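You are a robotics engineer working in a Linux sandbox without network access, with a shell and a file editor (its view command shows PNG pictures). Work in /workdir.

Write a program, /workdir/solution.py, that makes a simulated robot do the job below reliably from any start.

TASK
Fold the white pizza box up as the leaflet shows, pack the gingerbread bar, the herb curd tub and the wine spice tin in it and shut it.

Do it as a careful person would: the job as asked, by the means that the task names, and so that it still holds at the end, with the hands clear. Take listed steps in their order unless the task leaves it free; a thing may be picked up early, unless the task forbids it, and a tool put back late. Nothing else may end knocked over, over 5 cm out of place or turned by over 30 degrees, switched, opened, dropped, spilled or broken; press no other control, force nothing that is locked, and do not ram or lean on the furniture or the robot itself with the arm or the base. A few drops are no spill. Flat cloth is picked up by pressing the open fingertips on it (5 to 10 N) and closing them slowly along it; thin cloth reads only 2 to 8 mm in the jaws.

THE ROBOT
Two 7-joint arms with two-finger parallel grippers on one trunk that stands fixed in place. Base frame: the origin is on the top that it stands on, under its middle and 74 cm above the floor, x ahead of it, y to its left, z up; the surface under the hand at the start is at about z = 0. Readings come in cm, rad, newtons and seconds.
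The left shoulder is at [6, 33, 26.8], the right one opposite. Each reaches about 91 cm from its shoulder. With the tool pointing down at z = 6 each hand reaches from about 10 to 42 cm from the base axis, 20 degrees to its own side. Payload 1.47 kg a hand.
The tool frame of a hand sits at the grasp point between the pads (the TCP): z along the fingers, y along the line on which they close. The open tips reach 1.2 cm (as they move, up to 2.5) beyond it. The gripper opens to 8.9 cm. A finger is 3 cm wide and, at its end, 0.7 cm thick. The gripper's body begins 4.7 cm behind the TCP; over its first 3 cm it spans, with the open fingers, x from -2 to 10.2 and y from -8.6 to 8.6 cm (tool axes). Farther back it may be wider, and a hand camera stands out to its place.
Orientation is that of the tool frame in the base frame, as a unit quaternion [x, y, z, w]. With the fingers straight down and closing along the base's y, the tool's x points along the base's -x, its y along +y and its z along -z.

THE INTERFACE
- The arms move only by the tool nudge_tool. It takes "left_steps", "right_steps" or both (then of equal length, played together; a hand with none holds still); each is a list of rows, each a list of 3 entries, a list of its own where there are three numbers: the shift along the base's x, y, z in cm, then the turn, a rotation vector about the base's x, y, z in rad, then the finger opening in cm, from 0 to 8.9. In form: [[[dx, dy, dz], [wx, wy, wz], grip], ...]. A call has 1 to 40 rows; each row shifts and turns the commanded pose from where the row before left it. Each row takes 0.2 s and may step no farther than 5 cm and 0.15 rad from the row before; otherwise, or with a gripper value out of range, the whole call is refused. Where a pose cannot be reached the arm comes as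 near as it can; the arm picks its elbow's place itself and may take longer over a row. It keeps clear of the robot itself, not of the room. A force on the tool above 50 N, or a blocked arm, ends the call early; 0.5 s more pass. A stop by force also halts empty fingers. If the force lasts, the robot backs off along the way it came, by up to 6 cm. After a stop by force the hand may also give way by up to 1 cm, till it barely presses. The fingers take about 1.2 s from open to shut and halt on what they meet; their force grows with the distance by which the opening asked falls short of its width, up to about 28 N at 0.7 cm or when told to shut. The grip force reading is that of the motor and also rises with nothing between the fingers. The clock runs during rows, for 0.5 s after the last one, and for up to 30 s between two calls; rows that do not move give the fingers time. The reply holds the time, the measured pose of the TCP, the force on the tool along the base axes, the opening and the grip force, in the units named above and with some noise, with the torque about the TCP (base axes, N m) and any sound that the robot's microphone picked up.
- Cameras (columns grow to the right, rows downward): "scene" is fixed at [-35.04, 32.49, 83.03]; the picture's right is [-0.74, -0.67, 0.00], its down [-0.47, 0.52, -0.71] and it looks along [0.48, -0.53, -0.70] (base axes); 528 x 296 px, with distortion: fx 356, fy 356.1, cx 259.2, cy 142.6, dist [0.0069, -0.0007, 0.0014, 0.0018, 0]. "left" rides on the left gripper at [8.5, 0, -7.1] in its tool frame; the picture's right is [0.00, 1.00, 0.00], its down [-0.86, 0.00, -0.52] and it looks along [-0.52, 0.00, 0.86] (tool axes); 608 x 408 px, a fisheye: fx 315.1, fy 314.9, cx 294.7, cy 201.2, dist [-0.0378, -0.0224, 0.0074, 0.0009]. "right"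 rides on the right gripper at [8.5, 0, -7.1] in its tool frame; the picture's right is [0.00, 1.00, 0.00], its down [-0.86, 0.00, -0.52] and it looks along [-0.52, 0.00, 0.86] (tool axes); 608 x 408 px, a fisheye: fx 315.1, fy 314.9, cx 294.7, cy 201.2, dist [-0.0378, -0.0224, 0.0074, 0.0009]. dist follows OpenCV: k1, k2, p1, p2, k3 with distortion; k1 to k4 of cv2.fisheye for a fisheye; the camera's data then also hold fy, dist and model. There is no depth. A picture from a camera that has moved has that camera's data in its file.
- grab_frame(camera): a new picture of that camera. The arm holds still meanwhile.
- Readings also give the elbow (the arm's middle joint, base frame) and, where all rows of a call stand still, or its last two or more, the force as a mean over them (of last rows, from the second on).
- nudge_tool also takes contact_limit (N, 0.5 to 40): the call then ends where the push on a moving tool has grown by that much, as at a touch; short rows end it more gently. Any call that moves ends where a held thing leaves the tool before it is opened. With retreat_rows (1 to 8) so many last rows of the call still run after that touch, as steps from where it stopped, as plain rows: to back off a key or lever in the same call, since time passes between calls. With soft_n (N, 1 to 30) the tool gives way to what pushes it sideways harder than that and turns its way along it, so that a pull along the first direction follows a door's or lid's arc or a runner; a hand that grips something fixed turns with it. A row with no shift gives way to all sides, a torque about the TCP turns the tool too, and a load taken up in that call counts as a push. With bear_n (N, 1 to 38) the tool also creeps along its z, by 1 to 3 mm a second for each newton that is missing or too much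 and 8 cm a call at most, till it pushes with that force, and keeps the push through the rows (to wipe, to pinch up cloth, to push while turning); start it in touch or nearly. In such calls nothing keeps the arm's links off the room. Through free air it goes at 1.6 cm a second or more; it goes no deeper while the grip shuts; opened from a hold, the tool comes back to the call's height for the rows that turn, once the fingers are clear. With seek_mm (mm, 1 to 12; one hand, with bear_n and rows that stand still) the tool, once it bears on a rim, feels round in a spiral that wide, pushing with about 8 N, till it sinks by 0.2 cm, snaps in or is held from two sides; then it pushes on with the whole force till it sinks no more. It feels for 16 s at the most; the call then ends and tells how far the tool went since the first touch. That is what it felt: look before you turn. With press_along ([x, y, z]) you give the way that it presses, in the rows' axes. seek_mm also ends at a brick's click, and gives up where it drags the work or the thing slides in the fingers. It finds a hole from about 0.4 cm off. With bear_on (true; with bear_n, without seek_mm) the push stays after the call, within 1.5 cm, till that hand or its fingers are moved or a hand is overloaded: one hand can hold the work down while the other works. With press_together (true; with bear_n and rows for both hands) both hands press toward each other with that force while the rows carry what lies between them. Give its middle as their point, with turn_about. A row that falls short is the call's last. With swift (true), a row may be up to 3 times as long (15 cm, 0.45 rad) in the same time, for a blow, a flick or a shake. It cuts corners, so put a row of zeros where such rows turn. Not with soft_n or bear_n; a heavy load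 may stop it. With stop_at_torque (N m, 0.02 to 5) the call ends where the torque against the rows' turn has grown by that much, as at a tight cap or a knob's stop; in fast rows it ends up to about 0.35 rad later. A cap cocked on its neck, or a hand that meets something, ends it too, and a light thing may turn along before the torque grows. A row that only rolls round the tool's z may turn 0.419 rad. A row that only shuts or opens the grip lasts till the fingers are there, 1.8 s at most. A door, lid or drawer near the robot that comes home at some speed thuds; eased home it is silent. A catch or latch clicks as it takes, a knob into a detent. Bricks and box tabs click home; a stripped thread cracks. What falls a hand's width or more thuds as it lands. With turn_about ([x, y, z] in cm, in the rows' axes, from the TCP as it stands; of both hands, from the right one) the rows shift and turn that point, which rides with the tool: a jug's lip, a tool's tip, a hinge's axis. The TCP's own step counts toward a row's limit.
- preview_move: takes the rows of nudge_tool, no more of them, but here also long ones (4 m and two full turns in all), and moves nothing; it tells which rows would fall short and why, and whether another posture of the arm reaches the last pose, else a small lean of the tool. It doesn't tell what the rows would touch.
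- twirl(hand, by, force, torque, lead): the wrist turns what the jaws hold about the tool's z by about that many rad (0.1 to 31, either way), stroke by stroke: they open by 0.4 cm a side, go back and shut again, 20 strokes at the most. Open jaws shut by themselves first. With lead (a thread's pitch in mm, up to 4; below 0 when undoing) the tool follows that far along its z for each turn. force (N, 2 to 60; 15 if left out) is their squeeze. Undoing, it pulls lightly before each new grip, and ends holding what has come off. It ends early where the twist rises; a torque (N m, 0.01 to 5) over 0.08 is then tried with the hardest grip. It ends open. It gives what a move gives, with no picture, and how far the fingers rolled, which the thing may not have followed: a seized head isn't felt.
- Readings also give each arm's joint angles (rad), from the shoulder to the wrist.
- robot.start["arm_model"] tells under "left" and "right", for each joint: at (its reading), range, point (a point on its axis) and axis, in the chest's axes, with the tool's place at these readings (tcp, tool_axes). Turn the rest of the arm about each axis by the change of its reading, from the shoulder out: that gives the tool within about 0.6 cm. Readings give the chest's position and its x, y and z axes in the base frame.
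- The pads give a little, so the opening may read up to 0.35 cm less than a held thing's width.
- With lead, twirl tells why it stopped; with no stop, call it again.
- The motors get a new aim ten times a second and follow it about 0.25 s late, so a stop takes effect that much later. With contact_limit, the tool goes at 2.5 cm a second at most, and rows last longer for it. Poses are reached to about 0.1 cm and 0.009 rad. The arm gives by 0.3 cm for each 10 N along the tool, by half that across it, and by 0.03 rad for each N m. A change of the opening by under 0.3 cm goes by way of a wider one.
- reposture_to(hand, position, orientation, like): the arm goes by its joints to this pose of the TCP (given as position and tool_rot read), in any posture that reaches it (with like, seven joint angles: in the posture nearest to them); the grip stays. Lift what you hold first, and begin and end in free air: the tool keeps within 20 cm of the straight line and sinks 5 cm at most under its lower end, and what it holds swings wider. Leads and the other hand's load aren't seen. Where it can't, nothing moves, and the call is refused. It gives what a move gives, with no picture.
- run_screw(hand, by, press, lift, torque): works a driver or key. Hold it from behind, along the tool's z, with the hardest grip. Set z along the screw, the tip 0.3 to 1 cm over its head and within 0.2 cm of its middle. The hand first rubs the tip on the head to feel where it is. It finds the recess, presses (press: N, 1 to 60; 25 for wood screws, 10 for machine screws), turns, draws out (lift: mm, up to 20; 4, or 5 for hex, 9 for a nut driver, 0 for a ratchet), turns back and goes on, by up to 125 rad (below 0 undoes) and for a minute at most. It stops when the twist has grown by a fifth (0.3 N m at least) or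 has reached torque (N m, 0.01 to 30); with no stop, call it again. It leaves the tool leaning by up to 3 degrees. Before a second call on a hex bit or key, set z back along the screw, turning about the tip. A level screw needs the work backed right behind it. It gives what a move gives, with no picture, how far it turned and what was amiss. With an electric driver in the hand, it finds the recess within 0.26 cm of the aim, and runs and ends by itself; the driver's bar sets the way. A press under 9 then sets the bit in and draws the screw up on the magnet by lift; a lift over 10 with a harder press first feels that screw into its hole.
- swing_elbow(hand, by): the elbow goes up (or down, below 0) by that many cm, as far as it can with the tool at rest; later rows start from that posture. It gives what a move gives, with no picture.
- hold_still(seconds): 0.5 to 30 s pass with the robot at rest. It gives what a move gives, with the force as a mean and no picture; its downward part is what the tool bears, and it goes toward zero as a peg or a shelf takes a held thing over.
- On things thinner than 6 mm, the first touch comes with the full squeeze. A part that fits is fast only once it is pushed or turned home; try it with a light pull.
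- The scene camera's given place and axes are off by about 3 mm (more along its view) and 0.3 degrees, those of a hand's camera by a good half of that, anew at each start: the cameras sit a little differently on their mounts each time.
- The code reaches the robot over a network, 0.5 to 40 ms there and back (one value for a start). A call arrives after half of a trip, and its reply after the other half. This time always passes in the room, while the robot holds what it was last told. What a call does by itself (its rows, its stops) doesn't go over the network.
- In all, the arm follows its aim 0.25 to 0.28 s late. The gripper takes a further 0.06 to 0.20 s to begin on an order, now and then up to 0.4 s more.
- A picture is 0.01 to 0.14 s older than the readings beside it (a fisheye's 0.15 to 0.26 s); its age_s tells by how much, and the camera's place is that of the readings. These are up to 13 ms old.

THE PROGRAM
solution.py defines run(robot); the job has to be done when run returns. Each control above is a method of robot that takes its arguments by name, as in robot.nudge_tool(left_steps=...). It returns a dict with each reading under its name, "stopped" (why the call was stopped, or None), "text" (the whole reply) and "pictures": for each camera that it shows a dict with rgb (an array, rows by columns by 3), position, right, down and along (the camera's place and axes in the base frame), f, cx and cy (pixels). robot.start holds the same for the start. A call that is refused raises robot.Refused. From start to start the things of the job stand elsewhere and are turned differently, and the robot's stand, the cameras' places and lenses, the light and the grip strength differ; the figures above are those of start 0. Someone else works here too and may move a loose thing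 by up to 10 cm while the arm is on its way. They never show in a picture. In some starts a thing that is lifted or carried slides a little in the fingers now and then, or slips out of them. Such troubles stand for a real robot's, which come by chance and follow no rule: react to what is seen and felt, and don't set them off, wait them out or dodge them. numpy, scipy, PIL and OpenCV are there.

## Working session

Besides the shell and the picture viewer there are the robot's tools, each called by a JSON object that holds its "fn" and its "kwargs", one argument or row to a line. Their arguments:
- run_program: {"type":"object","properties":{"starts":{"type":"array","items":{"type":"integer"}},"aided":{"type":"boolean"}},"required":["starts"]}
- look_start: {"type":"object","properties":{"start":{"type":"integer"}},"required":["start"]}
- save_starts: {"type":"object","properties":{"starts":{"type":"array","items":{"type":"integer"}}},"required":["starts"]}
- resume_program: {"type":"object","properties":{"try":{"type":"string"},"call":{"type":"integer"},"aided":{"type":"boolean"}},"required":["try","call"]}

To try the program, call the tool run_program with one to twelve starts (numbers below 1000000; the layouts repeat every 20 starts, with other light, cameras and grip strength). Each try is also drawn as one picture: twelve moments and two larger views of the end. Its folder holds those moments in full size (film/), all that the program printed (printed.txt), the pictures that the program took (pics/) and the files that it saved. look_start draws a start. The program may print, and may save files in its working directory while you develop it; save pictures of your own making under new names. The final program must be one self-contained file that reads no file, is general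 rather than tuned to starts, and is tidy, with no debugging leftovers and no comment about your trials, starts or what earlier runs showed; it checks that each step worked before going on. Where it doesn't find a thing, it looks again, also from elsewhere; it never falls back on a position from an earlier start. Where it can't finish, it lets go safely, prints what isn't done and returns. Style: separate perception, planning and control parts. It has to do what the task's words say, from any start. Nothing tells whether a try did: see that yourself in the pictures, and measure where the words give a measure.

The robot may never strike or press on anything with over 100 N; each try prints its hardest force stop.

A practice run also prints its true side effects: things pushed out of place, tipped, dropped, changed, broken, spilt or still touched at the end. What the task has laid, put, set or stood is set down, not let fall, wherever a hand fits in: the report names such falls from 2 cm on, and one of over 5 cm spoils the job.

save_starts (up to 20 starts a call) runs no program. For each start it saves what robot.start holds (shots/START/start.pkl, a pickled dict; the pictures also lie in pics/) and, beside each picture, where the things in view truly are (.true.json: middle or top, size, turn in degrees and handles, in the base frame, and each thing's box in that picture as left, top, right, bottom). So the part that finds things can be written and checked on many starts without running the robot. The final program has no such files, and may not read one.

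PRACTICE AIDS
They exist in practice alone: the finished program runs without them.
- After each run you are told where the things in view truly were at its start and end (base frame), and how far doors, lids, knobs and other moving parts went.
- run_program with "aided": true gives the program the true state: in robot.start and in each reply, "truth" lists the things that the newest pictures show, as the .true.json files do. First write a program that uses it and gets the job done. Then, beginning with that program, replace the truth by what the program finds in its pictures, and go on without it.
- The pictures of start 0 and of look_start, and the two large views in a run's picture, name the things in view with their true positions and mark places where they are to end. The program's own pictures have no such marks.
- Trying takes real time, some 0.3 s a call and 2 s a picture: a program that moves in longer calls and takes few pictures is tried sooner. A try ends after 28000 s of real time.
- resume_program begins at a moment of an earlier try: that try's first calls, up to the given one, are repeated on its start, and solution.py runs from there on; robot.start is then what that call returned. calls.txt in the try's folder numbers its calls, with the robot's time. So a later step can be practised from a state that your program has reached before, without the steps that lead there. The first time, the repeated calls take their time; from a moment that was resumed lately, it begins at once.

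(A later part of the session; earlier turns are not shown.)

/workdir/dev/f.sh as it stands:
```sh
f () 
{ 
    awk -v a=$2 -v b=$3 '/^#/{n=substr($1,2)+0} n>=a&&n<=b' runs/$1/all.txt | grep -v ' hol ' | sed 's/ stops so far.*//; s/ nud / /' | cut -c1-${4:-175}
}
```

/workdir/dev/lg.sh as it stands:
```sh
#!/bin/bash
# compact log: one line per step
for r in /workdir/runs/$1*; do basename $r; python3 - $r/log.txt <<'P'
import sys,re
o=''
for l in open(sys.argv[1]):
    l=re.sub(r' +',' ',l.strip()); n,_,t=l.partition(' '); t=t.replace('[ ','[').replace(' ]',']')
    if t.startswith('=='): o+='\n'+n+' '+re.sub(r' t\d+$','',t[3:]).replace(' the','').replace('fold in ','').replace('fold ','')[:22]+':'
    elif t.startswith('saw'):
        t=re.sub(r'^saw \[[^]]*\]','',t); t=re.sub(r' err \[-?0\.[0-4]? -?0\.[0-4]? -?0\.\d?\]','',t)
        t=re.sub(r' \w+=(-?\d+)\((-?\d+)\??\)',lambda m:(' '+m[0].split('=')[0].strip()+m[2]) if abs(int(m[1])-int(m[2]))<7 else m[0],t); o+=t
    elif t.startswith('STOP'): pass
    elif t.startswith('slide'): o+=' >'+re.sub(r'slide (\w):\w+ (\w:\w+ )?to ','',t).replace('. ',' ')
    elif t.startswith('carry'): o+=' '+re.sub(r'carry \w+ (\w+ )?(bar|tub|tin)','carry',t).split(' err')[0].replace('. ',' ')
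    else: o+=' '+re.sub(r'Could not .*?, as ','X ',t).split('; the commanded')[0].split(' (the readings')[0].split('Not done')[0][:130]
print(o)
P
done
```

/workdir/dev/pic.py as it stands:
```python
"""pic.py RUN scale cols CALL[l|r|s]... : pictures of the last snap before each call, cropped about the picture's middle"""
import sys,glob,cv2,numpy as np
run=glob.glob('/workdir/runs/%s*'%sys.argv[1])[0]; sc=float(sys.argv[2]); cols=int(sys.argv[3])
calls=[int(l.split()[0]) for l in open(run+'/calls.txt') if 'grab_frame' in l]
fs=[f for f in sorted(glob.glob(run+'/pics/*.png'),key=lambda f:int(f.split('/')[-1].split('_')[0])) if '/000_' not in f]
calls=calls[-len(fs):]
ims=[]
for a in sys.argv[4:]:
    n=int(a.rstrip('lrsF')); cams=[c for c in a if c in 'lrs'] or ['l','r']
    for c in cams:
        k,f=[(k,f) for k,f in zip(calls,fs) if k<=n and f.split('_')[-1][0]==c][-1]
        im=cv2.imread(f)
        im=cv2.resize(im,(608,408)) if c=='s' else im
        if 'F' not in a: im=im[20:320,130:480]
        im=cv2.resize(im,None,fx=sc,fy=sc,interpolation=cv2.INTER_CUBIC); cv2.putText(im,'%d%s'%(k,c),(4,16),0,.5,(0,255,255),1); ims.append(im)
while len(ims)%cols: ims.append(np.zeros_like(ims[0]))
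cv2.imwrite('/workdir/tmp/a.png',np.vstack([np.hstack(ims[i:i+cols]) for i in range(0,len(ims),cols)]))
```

{"fn": "run_program", "kwargs": {
  "starts": [6,11,12,14,17,18],
  "aided": true
}}

```text
start 6: the program ran to its end; ended at 1132 s after 676 calls; force stops 0; side effects: none; picture: runs/071_start6/film.png
truly, at the start (base frame, cm): white pizza box middle [21.2, 4.0, 0.2], turned -175.0 degrees; gingerbread bar middle [21.7, -33.9, 1.0], turned -2.0 degrees; white pizza box inside top [21.2, 3.8, 0.3], turned -175.0 degrees; herb curd tub middle [23.3, 29.7, 1.3], turned 98.0 degrees; wine spice tin middle [29.3, 38.3, 1.1], turned -86.0 degrees; leaflet middle [49.1, -4.3, 13.3], turned -91.0 degrees; white pizza box left back ear middle [32.7, -6.0, 0.2], turned to 0.0 degrees (shut 90.0, open 0.0); white pizza box left side middle [31.7, 4.9, 0.2], turned to 0.0 degrees (shut 90.0, open 0.0); white pizza box left lid wing middle [32.7, -17.0, 0.2], turned to 0.0 degrees (shut 90.0, open 0.0); white pizza box back wall middle [22.2, -7.1, 0.2], turned to -0.0 degrees (shut 90.0, open 0.0); white pizza box left front ear middle [30.7, 16.1, 0.2], turned to -0.0 degrees (shut 90.0, open 0.0); white pizza box lid middle [23.2, -17.6, 0.2], turned to 0.0 degrees (shut 90.0, open 0.0); white pizza box front wall middle [20.2, 15.0, 0.2], turned to -0.0 degrees (shut 90.0, open 0.0); white pizza box right back ear middle [11.7, -8.0, 0.2], turned to 0.0 degrees (shut 90.0, open 0.0); white pizza box wall top middle [19.9, 17.7, 0.2], turned to -0.0 degrees (shut 90.0, open 0.0); white pizza box lid flap middle [24.1, -27.6, 0.2], turned to 0.0 degrees (shut 90.0, open 0.0)
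truly, at the end (base frame, cm): white pizza box wall top middle [26.4, 10.8, 5.0], turned to 82.7 degrees (shut 90.0, open 0.0); white pizza box lid flap middle [26.4, 10.1, 3.1], turned to 90.7 degrees (shut 90.0, open 0.0); white pizza box front wall middle [26.4, 11.1, 2.6], turned to 89.4 degrees (shut 90.0, open 0.0); white pizza box inner wall middle [26.4, 10.4, 2.7], turned to 96.4 degrees (shut 90.0, open 0.0); white pizza box lid middle [26.6, 2.0, 5.0], turned to 89.5 degrees (shut 90.0, open 0.0); white pizza box back wall middle [26.8, -6.2, 2.6], turned to 90.3 degrees (shut 90.0, open 0.0); leaflet middle [49.1, -4.3, 13.3], turned -91.0 degrees; white pizza box right lid wing middle [18.9, 2.1, 3.1], turned to 87.6 degrees (shut 90.0, open 0.0); white pizza box left side middle [34.8, 2.6, 2.6], turned to 89.9 degrees (shut 90.0, open 0.0); white pizza box right side middle [18.4, 2.2, 2.6], turned to 89.1 degrees (shut 90.0, open 0.0)
truly, parts that move: white pizza box left back ear turns from 90 (shut) to 0 (open) degrees: 0 at the start, -78.8 to 161.1 on the way, 89.6 at the end; white pizza box left side turns from 90 (shut) to 0 (open) degrees: 0 at the start, 0 to 161.1 on the way, 89.9 at the end; white pizza box left lid wing turns from 90 (shut) to 0 (open) degrees: 0 at the start, 0 to 124.6 on the way, 87.8 at the end; white pizza box back wall turns from 90 (shut) to 0 (open) degrees: -0 at the start, -2.7 to 90.5 on the way, 90.3 at the end; white pizza box left front ear turns from 90 (shut) to 0 (open) degrees: -0 at the start, -78.8 to 166 on the way, 89.6 at the end; white pizza box lid turns from 90 (shut) to 0 (open) degrees: 0 at the start, -1.5 to 89.5 on the way, 89.5 at the end; white pizza box front wall turns from 90 (shut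) to 0 (open) degrees: -0 at the start, -0.1 to 90.6 on the way, 89.4 at the end; white pizza box right back ear turns from 90 (shut) to 0 (open) degrees: 0 at the start, -78.9 to 161.3 on the way, 90.2 at the end
Could not pack the herb curd tub, as there is no free way for the right hand.

start 11: the program ran to its end; ended at 1225 s after 676 calls; force stops 0; side effects: none; picture: runs/071_start11/film.png
truly, at the start (base frame, cm): white pizza box middle [18.3, -12.9, 0.2], turned 165.0 degrees; gingerbread bar middle [13.7, -58.9, 1.0], turned 37.0 degrees; white pizza box inside top [18.2, -13.1, 0.3], turned 165.0 degrees; herb curd tub middle [24.3, 19.4, 1.3], turned 50.0 degrees; wine spice tin middle [7.1, 9.4, 1.1], turned 8.0 degrees; leaflet middle [45.9, -15.6, 13.3], turned -98.0 degrees; white pizza box left front ear middle [31.4, -4.7, 0.2], turned to -0.0 degrees (shut 90.0, open 0.0); white pizza box left side middle [28.5, -15.6, 0.2], turned to 0.0 degrees (shut 90.0, open 0.0); white pizza box inner wall middle [22.5, 3.0, 0.2], turned to 0.0 degrees (shut 90.0, open 0.0); white pizza box wall top middle [21.8, 0.4, 0.2], turned to -0.0 degrees (shut 90.0, open 0.0); white pizza box front wall middle [21.1, -2.2, 0.2], turned to -0.0 degrees (shut 90.0, open 0.0); white pizza box left back ear middle [25.7, -26.3, 0.2], turned to 0.0 degrees (shut 90.0, open 0.0); white pizza box left lid wing middle [22.0, -36.6, 0.2], turned to 0.0 degrees (shut 90.0, open 0.0); white pizza box right front ear middle [10.9, 0.6, 0.2], turned to -0.0 degrees (shut 90.0, open 0.0)
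truly, at the end (base frame, cm): white pizza box middle [29.7, 15.9, 0.2], turned -163.0 degrees; gingerbread bar middle [31.1, 11.6, 1.3], turned -164.0 degrees; white pizza box inside top [29.8, 15.7, 0.3], turned -163.0 degrees; herb curd tub middle [26.3, 21.2, 2.7], turned -4.0 degrees; wine spice tin middle [7.1, 9.4, 1.1], turned 8.0 degrees; white pizza box lid flap middle [35.9, -4.3, 18.3], turned to 56.2 degrees (shut 90.0, open 0.0); white pizza box right lid wing middle [26.2, -1.8, 11.1], turned to 63.6 degrees (shut 90.0, open 0.0); white pizza box lid middle [34.7, -0.4, 9.9], turned to 14.6 degrees (shut 90.0, open 0.0); white pizza box left lid wing middle [42.5, 3.2, 11.1], turned to 64.1 degrees (shut 90.0, open 0.0); white pizza box wall top middle [27.3, 23.9, 5.0], turned to 82.8 degrees (shut 90.0, open 0.0); leaflet middle [46.0, -15.7, 13.3], turned -98.0 degrees; white pizza box inner wall middle [27.4, 23.5, 2.7], turned to 96.2 degrees (shut 90.0, open 0.0); white pizza box front wall middle [27.2, 24.2, 2.6], turned to 89.4 degrees (shut 90.0, open 0.0); white pizza box left side middle [37.5, 18.3, 2.6], turned to 89.4 degrees (shut 90.0, open 0.0); white pizza box right back ear middle [27.0, 6.1, 2.6], turned to 84.7 degrees (shut 90.0, open 0.0); white pizza box right side middle [21.9, 13.5, 2.6], turned to 88.8 degrees (shut 90.0, open 0.0)
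truly, parts that move: white pizza box left front ear turns from 90 (shut) to 0 (open) degrees: -0 at the start, -78.9 to 162.3 on the way, 89.6 at the end; white pizza box left side turns from 90 (shut) to 0 (open) degrees: 0 at the start, 0 to 161.2 on the way, 89.4 at the end; white pizza box inner wall turns from 90 (shut) to 0 (open) degrees: 0 at the start, 0 to 108.6 on the way, 96.2 at the end; white pizza box wall top turns from 90 (shut) to 0 (open) degrees: -0 at the start, -0 to 96.9 on the way, 82.8 at the end; white pizza box front wall turns from 90 (shut) to 0 (open) degrees: -0 at the start, -0.1 to 90.6 on the way, 89.4 at the end; white pizza box left back ear turns from 90 (shut) to 0 (open) degrees: 0 at the start, -78.8 to 160.5 on the way, 85.4 at the end; white pizza box left lid wing turns from 90 (shut) to 0 (open) degrees: 0 at the start, 0 to 125.2 on the way, 64.1 at the end; white pizza box right front ear turns from 90 (shut) to 0 (open) degrees: -0 at the start, -78.9 to 162.5 on the way, 89.6 at the end
Could not pack the herb curd tub, as stopped in row 10 (left hand): the force on the tool changed by as much as was asked; the commanded pose now lies on the row's line, as far along as the tool got.
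Could not pack the herb curd tub, as the herb curd tub has been moved.
Could not pack the herb curd tub, as stopped in row 11 (right hand): the force on the tool changed by as much as was asked; the commanded pose now lies on the row's line, as far along as the tool got.
Could not pack the herb curd tub, as the herb curd tub has been moved.
Could not pack the herb curd tub, as the box has been moved.
Could not pack the herb curd tub, as the herb curd tub has been moved.
Could not pack the herb curd tub, as stopped in row 10 (right hand): the force on the tool changed by as much as was asked; the commanded pose now lies on the row's line, as far along as the tool got.
Stopped, as the herb curd tub does not get into the box. Not done: packing the herb curd tub, packing the wine spice tin, tucking the lid in, pressing the lid shut.

start 12: the program ran to its end; ended at 1207 s after 687 calls; force stops 0; side effects: none; picture: runs/071_start12/film.png
truly, at the start (base frame, cm): white pizza box middle [15.7, -13.1, 0.2], turned -170.0 degrees; gingerbread bar middle [19.6, -63.2, 1.0], turned 105.0 degrees; white pizza box inside top [15.7, -13.2, 0.3], turned -170.0 degrees; herb curd tub middle [11.2, 11.8, 1.3], turned -131.0 degrees; wine spice tin middle [39.7, 9.8, 1.1], turned 177.0 degrees; leaflet middle [48.0, -26.2, 13.3], turned -90.0 degrees; white pizza box left lid wing middle [29.1, -32.9, 0.2], turned to 0.0 degrees (shut 90.0, open 0.0); white pizza box lid flap middle [21.4, -44.3, 0.2], turned to 0.0 degrees (shut 90.0, open 0.0); white pizza box lid middle [19.6, -34.3, 0.2], turned to 0.0 degrees (shut 90.0, open 0.0); white pizza box left front ear middle [24.1, -0.1, 0.2], turned to -0.0 degrees (shut 90.0, open 0.0); white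 pizza box left back ear middle [28.1, -22.0, 0.2], turned to 0.0 degrees (shut 90.0, open 0.0); white pizza box left side middle [26.1, -11.2, 0.2], turned to 0.0 degrees (shut 90.0, open 0.0); white pizza box back wall middle [17.7, -24.0, 0.2], turned to -0.0 degrees (shut 90.0, open 0.0); white pizza box right lid wing middle [10.2, -36.4, 0.2], turned to 0.0 degrees (shut 90.0, open 0.0)
truly, at the end (base frame, cm): leaflet middle [48.0, -26.2, 13.3], turned -90.0 degrees; white pizza box wall top middle [31.8, 7.0, 5.0], turned to 82.1 degrees (shut 90.0, open 0.0); white pizza box lid flap middle [31.7, 6.4, 3.2], turned to 91.4 degrees (shut 90.0, open 0.0); white pizza box front wall middle [31.9, 7.4, 2.6], turned to 89.5 degrees (shut 90.0, open 0.0); white pizza box back wall middle [27.6, -9.4, 2.6], turned to 90.5 degrees (shut 90.0, open 0.0); white pizza box inner wall middle [31.7, 6.7, 2.7], turned to 97.0 degrees (shut 90.0, open 0.0); white pizza box lid middle [29.6, -1.5, 5.0], turned to 88.8 degrees (shut 90.0, open 0.0); white pizza box right lid wing middle [22.2, 0.8, 3.2], turned to 87.8 degrees (shut 90.0, open 0.0); white pizza box left side middle [37.6, -3.1, 2.6], turned to 89.7 degrees (shut 90.0, open 0.0); white pizza box right side middle [21.8, 1.0, 2.6], turned to 89.7 degrees (shut 90.0, open 0.0)
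truly, parts that move: white pizza box left lid wing turns from 90 (shut) to 0 (open) degrees: 0 at the start, 0 to 125.1 on the way, 87.7 at the end; white pizza box lid flap turns from 90 (shut) to 0 (open) degrees: 0 at the start, -10 to 131.1 on the way, 91.4 at the end; white pizza box lid turns from 90 (shut) to 0 (open) degrees: 0 at the start, -1.5 to 88.8 on the way, 88.8 at the end; white pizza box left front ear turns from 90 (shut) to 0 (open) degrees: -0 at the start, -78.9 to 162.5 on the way, 89.6 at the end; white pizza box left back ear turns from 90 (shut) to 0 (open) degrees: 0 at the start, -78.8 to 157.8 on the way, 89.9 at the end; white pizza box left side turns from 90 (shut) to 0 (open) degrees: 0 at the start, 0 to 161.1 on the way, 89.7 at the end; white pizza box back wall turns from 90 (shut) to 0 (open) degrees: -0 at the start, -2.7 to 90.6 on the way, 90.5 at the end; white pizza box right lid wing turns from 90 (shut) to 0 (open) degrees: 0 at the start, 0 to 124.1 on the way, 87.8 at the end

start 14: the program ran to its end; ended at 1259 s after 705 calls; force stops 0; side effects: none; picture: runs/071_start14/film.png
truly, at the start (base frame, cm): white pizza box middle [19.8, -13.2, 0.2], turned 169.0 degrees; gingerbread bar middle [6.9, -63.0, 1.0], turned 144.0 degrees; white pizza box inside top [19.8, -13.4, 0.3], turned 169.0 degrees; herb curd tub middle [15.8, 15.4, 1.3], turned 174.0 degrees; wine spice tin middle [33.8, 22.9, 1.1], turned -142.0 degrees; leaflet middle [46.7, -8.8, 13.3], turned -80.0 degrees; white pizza box left front ear middle [32.4, -4.3, 0.2], turned to -0.0 degrees (shut 90.0, open 0.0); white pizza box left lid wing middle [24.9, -36.6, 0.2], turned to 0.0 degrees (shut 90.0, open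 0.0); white pizza box left side middle [30.2, -15.3, 0.2], turned to 0.0 degrees (shut 90.0, open 0.0); white pizza box lid flap middle [13.6, -44.3, 0.2], turned to 0.0 degrees (shut 90.0, open 0.0); white pizza box left back ear middle [28.0, -26.1, 0.2], turned to 0.0 degrees (shut 90.0, open 0.0); white pizza box lid middle [15.6, -34.4, 0.2], turned to 0.0 degrees (shut 90.0, open 0.0); white pizza box wall top middle [22.5, 0.3, 0.2], turned to -0.0 degrees (shut 90.0, open 0.0); white pizza box front wall middle [22.0, -2.4, 0.2], turned to -0.0 degrees (shut 90.0, open 0.0); white pizza box inner wall middle [23.1, 3.0, 0.2], turned to 0.0 degrees (shut 90.0, open 0.0); white pizza box back wall middle [17.7, -24.1, 0.2], turned to -0.0 degrees (shut 90.0, open 0.0)
truly, at the end (base frame, cm): white pizza box inside top [22.8, 6.5, 0.3], turned -178.0 degrees; white pizza box wall top middle [22.5, 15.0, 5.0], turned to 81.2 degrees (shut 90.0, open 0.0); white pizza box lid flap middle [22.5, 14.3, 3.1], turned to 90.6 degrees (shut 90.0, open 0.0); white pizza box front wall middle [22.5, 15.4, 2.6], turned to 89.5 degrees (shut 90.0, open 0.0); white pizza box inner wall middle [22.5, 14.6, 2.7], turned to 97.9 degrees (shut 90.0, open 0.0); white pizza box lid middle [22.8, 6.2, 5.0], turned to 89.5 degrees (shut 90.0, open 0.0); white pizza box back wall middle [23.0, -2.0, 2.6], turned to 90.0 degrees (shut 90.0, open 0.0); white pizza box right lid wing middle [15.0, 6.2, 3.2], turned to 87.6 degrees (shut 90.0, open 0.0); leaflet middle [46.7, -8.8, 13.3], turned -80.0 degrees; white pizza box right side middle [14.6, 6.4, 2.6], turned to 89.1 degrees (shut 90.0, open 0.0); white pizza box left side middle [30.9, 7.0, 2.6], turned to 89.6 degrees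 (shut 90.0, open 0.0)
truly, parts that move: white pizza box left front ear turns from 90 (shut) to 0 (open) degrees: -0 at the start, -78.8 to 158.4 on the way, 89.6 at the end; white pizza box left lid wing turns from 90 (shut) to 0 (open) degrees: 0 at the start, 0 to 123.7 on the way, 87.7 at the end; white pizza box left side turns from 90 (shut) to 0 (open) degrees: 0 at the start, 0 to 161.2 on the way, 89.6 at the end; white pizza box lid flap turns from 90 (shut) to 0 (open) degrees: 0 at the start, -9.7 to 124.2 on the way, 90.6 at the end; white pizza box left back ear turns from 90 (shut) to 0 (open) degrees: 0 at the start, -78.8 to 159.6 on the way, 89.6 at the end; white pizza box lid turns from 90 (shut) to 0 (open) degrees: 0 at the start, -1.5 to 89.5 on the way, 89.5 at the end; white pizza box wall top turns from 90 (shut) to 0 (open) degrees: -0 at the start, -0 to 97 on the way, 81.2 at the end; white pizza box front wall turns from 90 (shut) to 0 (open) degrees: -0 at the start, -0.1 to 90.6 on the way, 89.5 at the end
Could not fold in the left back ear, as the herb curd tub has been moved.

start 17: the program ran to its end; ended at 1172 s after 667 calls; force stops 0; side effects: none; picture: runs/071_start17/film.png
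truly, at the start (base frame, cm): white pizza box middle [21.7, 3.0, 0.2], turned 161.0 degrees; gingerbread bar middle [20.9, -34.7, 1.0], turned -160.0 degrees; white pizza box inside top [21.6, 2.9, 0.3], turned 161.0 degrees; herb curd tub middle [20.2, 30.1, 1.3], turned -141.0 degrees; wine spice tin middle [36.3, 32.5, 1.1], turned 21.0 degrees; leaflet middle [47.4, -6.3, 13.3], turned -92.0 degrees; white pizza box left side middle [31.7, -0.3, 0.2], turned to 0.0 degrees (shut 90.0, open 0.0); white pizza box left front ear middle [35.3, 10.3, 0.2], turned to -0.0 degrees (shut 90.0, open 0.0); white pizza box left back ear middle [28.1, -10.8, 0.2], turned to 0.0 degrees (shut 90.0, open 0.0); white pizza box front wall middle [25.2, 13.5, 0.2], turned to -0.0 degrees (shut 90.0, open 0.0); white pizza box wall top middle [26.1, 16.1, 0.2], turned to -0.0 degrees (shut 90.0, open 0.0); white pizza box inner wall middle [27.0, 18.7, 0.2], turned to 0.0 degrees (shut 90.0, open 0.0); white pizza box back wall middle [18.1, -7.4, 0.2], turned to -0.0 degrees (shut 90.0, open 0.0); white pizza box left lid wing middle [23.7, -20.8, 0.2], turned to 0.0 degrees (shut 90.0, open 0.0); white pizza box right front ear middle [15.3, 17.1, 0.2], turned to -0.0 degrees (shut 90.0, open 0.0); white pizza box lid middle [14.7, -17.4, 0.2], turned to 0.0 degrees (shut 90.0, open 0.0)
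truly, at the end (base frame, cm): white pizza box wall top middle [24.2, 14.5, 5.0], turned to 82.1 degrees (shut 90.0, open 0.0); white pizza box lid flap middle [24.2, 13.7, 3.3], turned to 89.4 degrees (shut 90.0, open 0.0); white pizza box front wall middle [24.2, 14.8, 2.6], turned to 89.5 degrees (shut 90.0, open 0.0); white pizza box inner wall middle [24.2, 14.1, 2.7], turned to 96.9 degrees (shut 90.0, open 0.0); white pizza box lid middle [23.7, 5.6, 5.1], turned to 90.3 degrees (shut 90.0, open 0.0); white pizza box back wall middle [23.2, -2.5, 2.6], turned to 88.7 degrees (shut 90.0, open 0.0); white pizza box right lid wing middle [15.9, 6.4, 3.2], turned to 87.6 degrees (shut 90.0, open 0.0); leaflet middle [47.4, -6.3, 13.3], turned -92.0 degrees; white pizza box right side middle [15.5, 6.7, 2.6], turned to 89.0 degrees (shut 90.0, open 0.0); white pizza box left side middle [31.8, 5.7, 2.6], turned to 89.9 degrees (shut 90.0, open 0.0)
truly, parts that move: white pizza box left side turns from 90 (shut) to 0 (open) degrees: 0 at the start, 0 to 161.1 on the way, 89.9 at the end; white pizza box left front ear turns from 90 (shut) to 0 (open) degrees: -0 at the start, -78.7 to 159.4 on the way, 89.6 at the end; white pizza box left back ear turns from 90 (shut) to 0 (open) degrees: 0 at the start, -78.6 to 162 on the way, 89.5 at the end; white pizza box front wall turns from 90 (shut) to 0 (open) degrees: -0 at the start, -0 to 90.6 on the way, 89.5 at the end; white pizza box wall top turns from 90 (shut) to 0 (open) degrees: -0 at the start, -0 to 97.5 on the way, 82.1 at the end; white pizza box inner wall turns from 90 (shut) to 0 (open) degrees: 0 at the start, 0 to 108.2 on the way, 96.9 at the end; white pizza box back wall turns from 90 (shut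) to 0 (open) degrees: -0 at the start, -2.7 to 90.5 on the way, 88.7 at the end; white pizza box left lid wing turns from 90 (shut) to 0 (open) degrees: 0 at the start, 0 to 127 on the way, 87.8 at the end

start 18: the program ran to its end; ended at 1171 s after 676 calls; force stops 0; side effects: none; picture: runs/071_start18/film.png
truly, at the start (base frame, cm): white pizza box middle [20.0, 7.0, 0.2], turned 174.0 degrees; gingerbread bar middle [37.8, -39.9, 1.0], turned 103.0 degrees; white pizza box inside top [20.0, 6.9, 0.3], turned 174.0 degrees; herb curd tub middle [28.0, 43.2, 1.3], turned 167.0 degrees; wine spice tin middle [23.1, 32.3, 1.1], turned -30.0 degrees; leaflet middle [45.4, -3.9, 13.3], turned -84.0 degrees; white pizza box left side middle [30.6, 6.0, 0.2], turned to 0.0 degrees (shut 90.0, open 0.0); white pizza box left back ear middle [29.5, -4.9, 0.2], turned to 0.0 degrees (shut 90.0, open 0.0); white pizza box left front ear middle [31.6, 17.2, 0.2], turned to -0.0 degrees (shut 90.0, open 0.0); white pizza box left lid wing middle [27.4, -15.7, 0.2], turned to 0.0 degrees (shut 90.0, open 0.0); white pizza box back wall middle [19.0, -4.0, 0.2], turned to -0.0 degrees (shut 90.0, open 0.0); white pizza box front wall middle [21.1, 18.1, 0.2], turned to -0.0 degrees (shut 90.0, open 0.0); white pizza box lid middle [18.0, -14.5, 0.2], turned to 0.0 degrees (shut 90.0, open 0.0); white pizza box wall top middle [21.4, 20.8, 0.2], turned to -0.0 degrees (shut 90.0, open 0.0); white pizza box inner wall middle [21.6, 23.5, 0.2], turned to 0.0 degrees (shut 90.0, open 0.0); white pizza box right side middle [9.5, 8.1, 0.2], turned to 0.0 degrees (shut 90.0, open 0.0)
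truly, at the end (base frame, cm): white pizza box wall top middle [21.8, 15.5, 5.0], turned to 82.2 degrees (shut 90.0, open 0.0); leaflet middle [45.4, -3.9, 13.3], turned -84.0 degrees; white pizza box front wall middle [21.8, 15.8, 2.6], turned to 89.4 degrees (shut 90.0, open 0.0); white pizza box lid flap middle [21.8, 14.7, 3.0], turned to 89.5 degrees (shut 90.0, open 0.0); white pizza box inner wall middle [21.8, 15.1, 2.7], turned to 96.9 degrees (shut 90.0, open 0.0); white pizza box back wall middle [22.2, -1.6, 2.6], turned to 89.4 degrees (shut 90.0, open 0.0); white pizza box lid middle [22.0, 6.6, 5.0], turned to 90.5 degrees (shut 90.0, open 0.0); white pizza box left side middle [30.1, 7.3, 2.6], turned to 89.7 degrees (shut 90.0, open 0.0); white pizza box right lid wing middle [14.2, 6.7, 3.1], turned to 87.7 degrees (shut 90.0, open 0.0); white pizza box right side middle [13.8, 7.0, 2.6], turned to 89.2 degrees (shut 90.0, open 0.0)
truly, parts that move: white pizza box left side turns from 90 (shut) to 0 (open) degrees: 0 at the start, 0 to 161.2 on the way, 89.7 at the end; white pizza box left back ear turns from 90 (shut) to 0 (open) degrees: 0 at the start, -78.9 to 158.5 on the way, 89.5 at the end; white pizza box left front ear turns from 90 (shut) to 0 (open) degrees: -0 at the start, -78.9 to 165.3 on the way, 89.6 at the end; white pizza box left lid wing turns from 90 (shut) to 0 (open) degrees: 0 at the start, 0 to 125.1 on the way, 87.7 at the end; white pizza box back wall turns from 90 (shut) to 0 (open) degrees: -0 at the start, -2.7 to 90.5 on the way, 89.4 at the end; white pizza box front wall turns from 90 (shut) to 0 (open) degrees: -0 at the start, -0 to 90.8 on the way, 89.4 at the end; white pizza box lid turns from 90 (shut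) to 0 (open) degrees: 0 at the start, -1.5 to 90.5 on the way, 90.5 at the end; white pizza box wall top turns from 90 (shut) to 0 (open) degrees: -0 at the start, -0 to 96.9 on the way, 82.2 at the end
```

```bash
cd /workdir; awk 'NR%8==1' tmp/mem.txt | tr '\n' '|'; echo; dev/lg.sh 071 | grep -E "^071|!!|END|c[1-9][0-9]\.|NOT" | cut -c1-330; sed -n '/== pack ginger/,$p' runs/071_start11/log.txt | cut -c1-150
```

```text
23:06:29 358 1 1.48|23:10:30 1058 25 5.16|23:14:30 1052 25 1.16|23:18:30 1116 25 0.69|23:22:30 1018 25 0.71|23:26:31 1153 25 0.76|23:30:31 348 1 0.13|23:34:31 305 1 0.05|23:38:31 293 1 0.00|23:42:31 298 1 0.02|23:46:32 298 1 0.00|23:50:32 299 1 0.00|23:54:32 297 1 0.00|
071_start11
#546 pack herb curd tub: carry left 60 24 c3.2 [48.4 32.4] to [26.1 21.6 375.] true [48.1 31.9 5.] moved [-0.1 -4.3 1.] >[26 0 180.] c2.2+1.3 ['herb curd tub'] carry left 300 24 c4.7 [25.8 21.1] to [42 32 315.] true [26.4 21.2 -2.] !! X stopped in row 10 (left hand): the force on the tool changed by as much as was asked >[26 0 1
071_start12
#639 tuck in flap: IW=113(97) BW90 Ld86 F=86(94) NOT felt right
#673 press lid shut: IW=113(97) BW90 Ld89 END cpu 203 real 1240 FW=90 WT=82 IW=97 BW=90 Ld=89 F=91 LS=90 RS=90 RW=88
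071_start14
#210 left back ear: >[22 0 180.] c2.1+4.0 ['herb curd tub'] !! X the herb curd tub has been moved. NOT felt right
#468 left wing: >[16 -16 270.] c0.1+0.8 route left c13.6 REFUSED reposture_to it found no way there; nothing moved BW33 Ld15 LW64
#689 press lid shut: BW90 Ld90 END cpu 163 real 1233 FW=90 WT=81 IW=98 BW=90 Ld=90 F=91 LS=90 RS=89 RW=88
071_start17
#651 press lid shut: BW89 Ld90 END cpu 166 real 1174 FW=90 WT=82 IW=97 BW=89 Ld=90 F=89 LS=90 RS=89 RW=88
071_start18
#556 pack herb curd tub: cast R:Berthing c24.2 carry left 345 24 c2.3 [28.6 42.8] to [17.5 -1 345.2] true [28 43.2 167.] at [3.3 -2.2 -165.2]
#579 pack wine spice tin: cast L:Berthing c24.0 carry left 255 -12 c2.5 [37.8 42.3] to [23.9 -2.7 165.2] true [37.9 42 -30.] at [-3.5 -2.4 -165.2]
#661 press lid shut: BW89 Ld90 END cpu 153 real 1156 FW=89 WT=82 IW=97 BW=89 Ld=90 F=90 LS=90 RS=89 RW=88
071_start6
#444 right wing: >[26 -4 165.] c0.1+6.0 err [-0.1 -0.5 0.8] cast R:WingGrip L:Press c23.9 >[20 -4 270.] c0.1+0.3 confirm [0.5 0.1 0.2] q0.35 BW36 Ld14 RW64
#530 pack herb curd tub: REFUSED reposture_to it found no way there; nothing moved REFUSED reposture_to it found no way there; nothing moved REFUSED reposture_to it found no way there; nothing moved REFUSED reposture_to it found no way there; nothing moved REFUSED reposture_to it found no way there; nothing moved REFUSED repostu
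#660 press lid shut: BW90 Ld90 END cpu 176 real 1170 FW=89 WT=83 IW=96 BW=90 Ld=90 F=91 LS=90 RS=89 RW=88
#497 == pack gingerbread bar
#506   carry gingerbread bar right 180 24 c3.5 [ 13.1 -59.4] to [ 24. -30.  30.] true [ 13.7 -58.9  37. ]
#521   saw [ 29.9  20.3 195. ]
#530   carry gingerbread bar left 180 -12 c3.6 [ 24.5 -29.9] to [ 31.1  15.8 195. ] true [  24.1  -30.  -150. ]
#546   saw [ 29.9  20.2 195. ]
#546   at [   0.     4.8 -181. ]
#546 == pack herb curd tub
#554   carry herb curd tub left 60 24 c3.2 [48.4 32.4] to [ 26.1  21.6 375. ] true [48.1 31.9  5. ]
#568   saw [ 29.8  15.9 196. ] moved [-0.1 -4.3  1. ]
#568   slide R:SideGrip to [ 26.   0. 180.] c2.2+1.3 ['herb curd tub']
#577   carry herb curd tub left 300 24 c4.7 [25.8 21.1] to [ 42.  32. 315.] true [26.4 21.2 -2. ]
#578 !! Could not pack the herb curd tub, as stopped in row 10 (left hand): the force on the tool changed by as much as was asked; the commanded pose 
#586   saw [ 29.7  16.  197. ]
#586   slide R:SideGrip to [ 26.   0. 180.] c2.2+1.3 ['herb curd tub']
#591 !! Could not pack the herb curd tub, as the herb curd tub has been moved.
#599   saw [ 29.7  15.7 197.5] q0.17
#599   slide R:SideGrip to [ 26.   0. 180.] c2.2+1.3 ['herb curd tub']
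#608   carry herb curd tub right 300 24 c4.2 [26.1 20.6] to [ 48.  32. 270.] true [26.3 21.1 -3. ]
#609 !! Could not pack the herb curd tub, as stopped in row 11 (right hand): the force on the tool changed by as much as was asked; the commanded pose
#617   saw [ 29.7  15.6 197.5] q0.21
#617   slide R:SideGrip to [ 26.   0. 180.] c2.2+1.3 ['herb curd tub']
#621 !! Could not pack the herb curd tub, as the herb curd tub has been moved.
#629   saw [ 29.7  16.2 196.8]
#629   slide R:SideGrip to [ 26.   0. 180.] c2.2+1.3 ['herb curd tub']
#637   confirm [-0.6  1.2  0.8] q0.17
#637 !! Could not pack the herb curd tub, as the box has been moved.
#645   saw [ 29.8  16.1 196. ]
#645   slide R:SideGrip to [ 26.   0. 180.] c2.2+1.3 ['herb curd tub']
#649 !! Could not pack the herb curd tub, as the herb curd tub has been moved.
#657   saw [ 29.7  16.2 196. ]
#657   slide R:SideGrip to [ 26.   0. 180.] c2.2+1.3 ['herb curd tub']
#667   carry herb curd tub right 270 0 c8.8 [26.  22.3] to [ 44.  26. 270.] true [26.3 21.2 -3. ]
#668 !! Could not pack the herb curd tub, as stopped in row 10 (right hand): the force on the tool changed by as much as was asked; the commanded pose
#676   saw [ 29.7  16.2 196. ]
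#676 !! Stopped, as the herb curd tub does not get into the box. Not done: packing the herb curd tub, packing the wine spice tin, tucking the lid in, 
#676 END cpu 229 real 1270 FW=89 WT=83 IW=96 Ld=15 F=56 LS=89 LW=64 RS=89 RW=64 RBE=85
```

```bash
cd /workdir && . dev/f.sh; f 071_start11 547 568 130 | sed 's/ FW=.*//; s/ WT=.*//'; python3 dev/pic.py 071_start11 1 4 554lF 554rF 562lF 568lF 568rF 574lF 577lF 577rF;  sed -n '/^#530/,/^#580/p' runs/071_start6/log.txt | cut -c1-110 | uniq -c
```

```text
#547 1016 rep L(-20.21 -6.38 7.67) w0.01 F(0 -1 1) q[-0.2  0.2  0.1  2.2  0.4  1.1  0.7] d(0.0 0.1 0)  
#548 1018 L(-20.43 -6.63 8.51) w7.99 F(1 0 0) d(0.0 0.1 0)
>>>   carry herb curd tub left 60 24 c3.2 [48.4 32.4] to [ 26.1  21.6 375. ] true [48.1 31.9  5. ]
#555 1023 L(-20.56 -6.55 1.47) w7.99 F(-1 -0 -0) d(0.0 0.1 0)
#556 1025 L(-20.36 -6.36 0.87) w5.40 F(-0 0 -1) d(0.0 0.1 0)
#557 1033 L(3.47 -2.37 7.00) w5.40 F(-1 1 1) d(1.3 4.3 2)
#558 1034 L(3.49 -2.38 6.99) w5.40 F(0 0 0) d(1.3 4.3 2)
#559 1035 L(3.37 -2.28 7.13) w6.26 F(0 -0 0) d(1.2 4.2 2)
#560 1036 L(3.39 -2.36 14.07) w6.26 F(-0 1 0) d(1.2 4.2 2)
#563 1040 rep L(-2.65 -9.20 36.01) w6.26 F(-0 -1 -0) q[-0.5 -0.9 -0.   2.4  0.6  1.7 -0.4] d(1.2 4.2 2)  
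#564 1041 L(-2.69 -8.92 35.67) w0.00 F(0 -1 0) d(1.2 4.2 2)
>>>   saw [ 29.8  15.9 196. ] moved [-0.1 -4.3  1. ]
>>>   slide R:SideGrip to [ 26.   0. 180.] c2.2+1.3 ['herb curd tub']
      1 #530   saw [ 19.8  -4.3 269.2]
      1 #530   at [   0.     4.6 -181.2]
      1 #530 == pack herb curd tub
      1 #533 REFUSED reposture_to it found no way there; nothing moved
      1 #535 REFUSED reposture_to it found no way there; nothing moved
      1 #537 REFUSED reposture_to it found no way there; nothing moved
      1 #539 REFUSED reposture_to it found no way there; nothing moved
      1 #541 REFUSED reposture_to it found no way there; nothing moved
      1 #543 REFUSED reposture_to it found no way there; nothing moved
      1 #545 REFUSED reposture_to it found no way there; nothing moved
      1 #546 REFUSED reposture_to it found no way there; nothing moved
      1 #546 !! Could not pack the herb curd tub, as there is no free way for the right hand.
      1 #552   saw [ 19.7  -4.3 269.2]
      1 #552   slide R:SideGrip to [ 26.   0. 180.] c0.1+1.2 
      1 #571   saw [ 26.   -0.4 180.2] err [ 0.  -0.5  0.2]
      1 #581   confirm [0.1 0.6 0. ] q0.40
      1 #581   carry herb curd tub right 0 0 c2.4 [23.5 29.8] to [ 22.7   1.9 360.2] true [23.3 29.7 98. ]
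      1 #596   saw [ 26.   -0.3 180. ] err [ 0.  -0.4  0. ]
      1 #596   at [   3.3   -2.3 -180. ]
      1 #596 == pack wine spice tin
      1 #605   carry wine spice tin left 15 12 c2.8 [29.5 38.4] to [ 29.3   2.  360. ] true [ 29.3  38.3 -86. ]
      1 #619   saw [ 26.   -0.3 180. ] err [ 0.  -0.4  0. ]
      1 #619   at [  -3.4   -2.4 -180. ]
      1 #619 == lower the lid with its wings inside t1038
      1 #640   saw [ 26.8   2.5 181. ] moved [0.8 2.8 1. ] BW=85(84) Ld=62(62) F=54(57)
      1 #640 == tuck in the flap t1070
      1 #660   saw [ 26.6   2.3 181.5] BW=89(90) Ld=86(86) F=86(93)
      1 #660 == press the lid shut t1109
      1 #676   saw [ 26.8   2.4 181.2] BW=90(90) Ld=90(90)
      1 #676 END cpu 176 real 1170 FW=89 WT=83 IW=96 BW=90 Ld=90 F=91 LS=90 RS=89 RW=88
```

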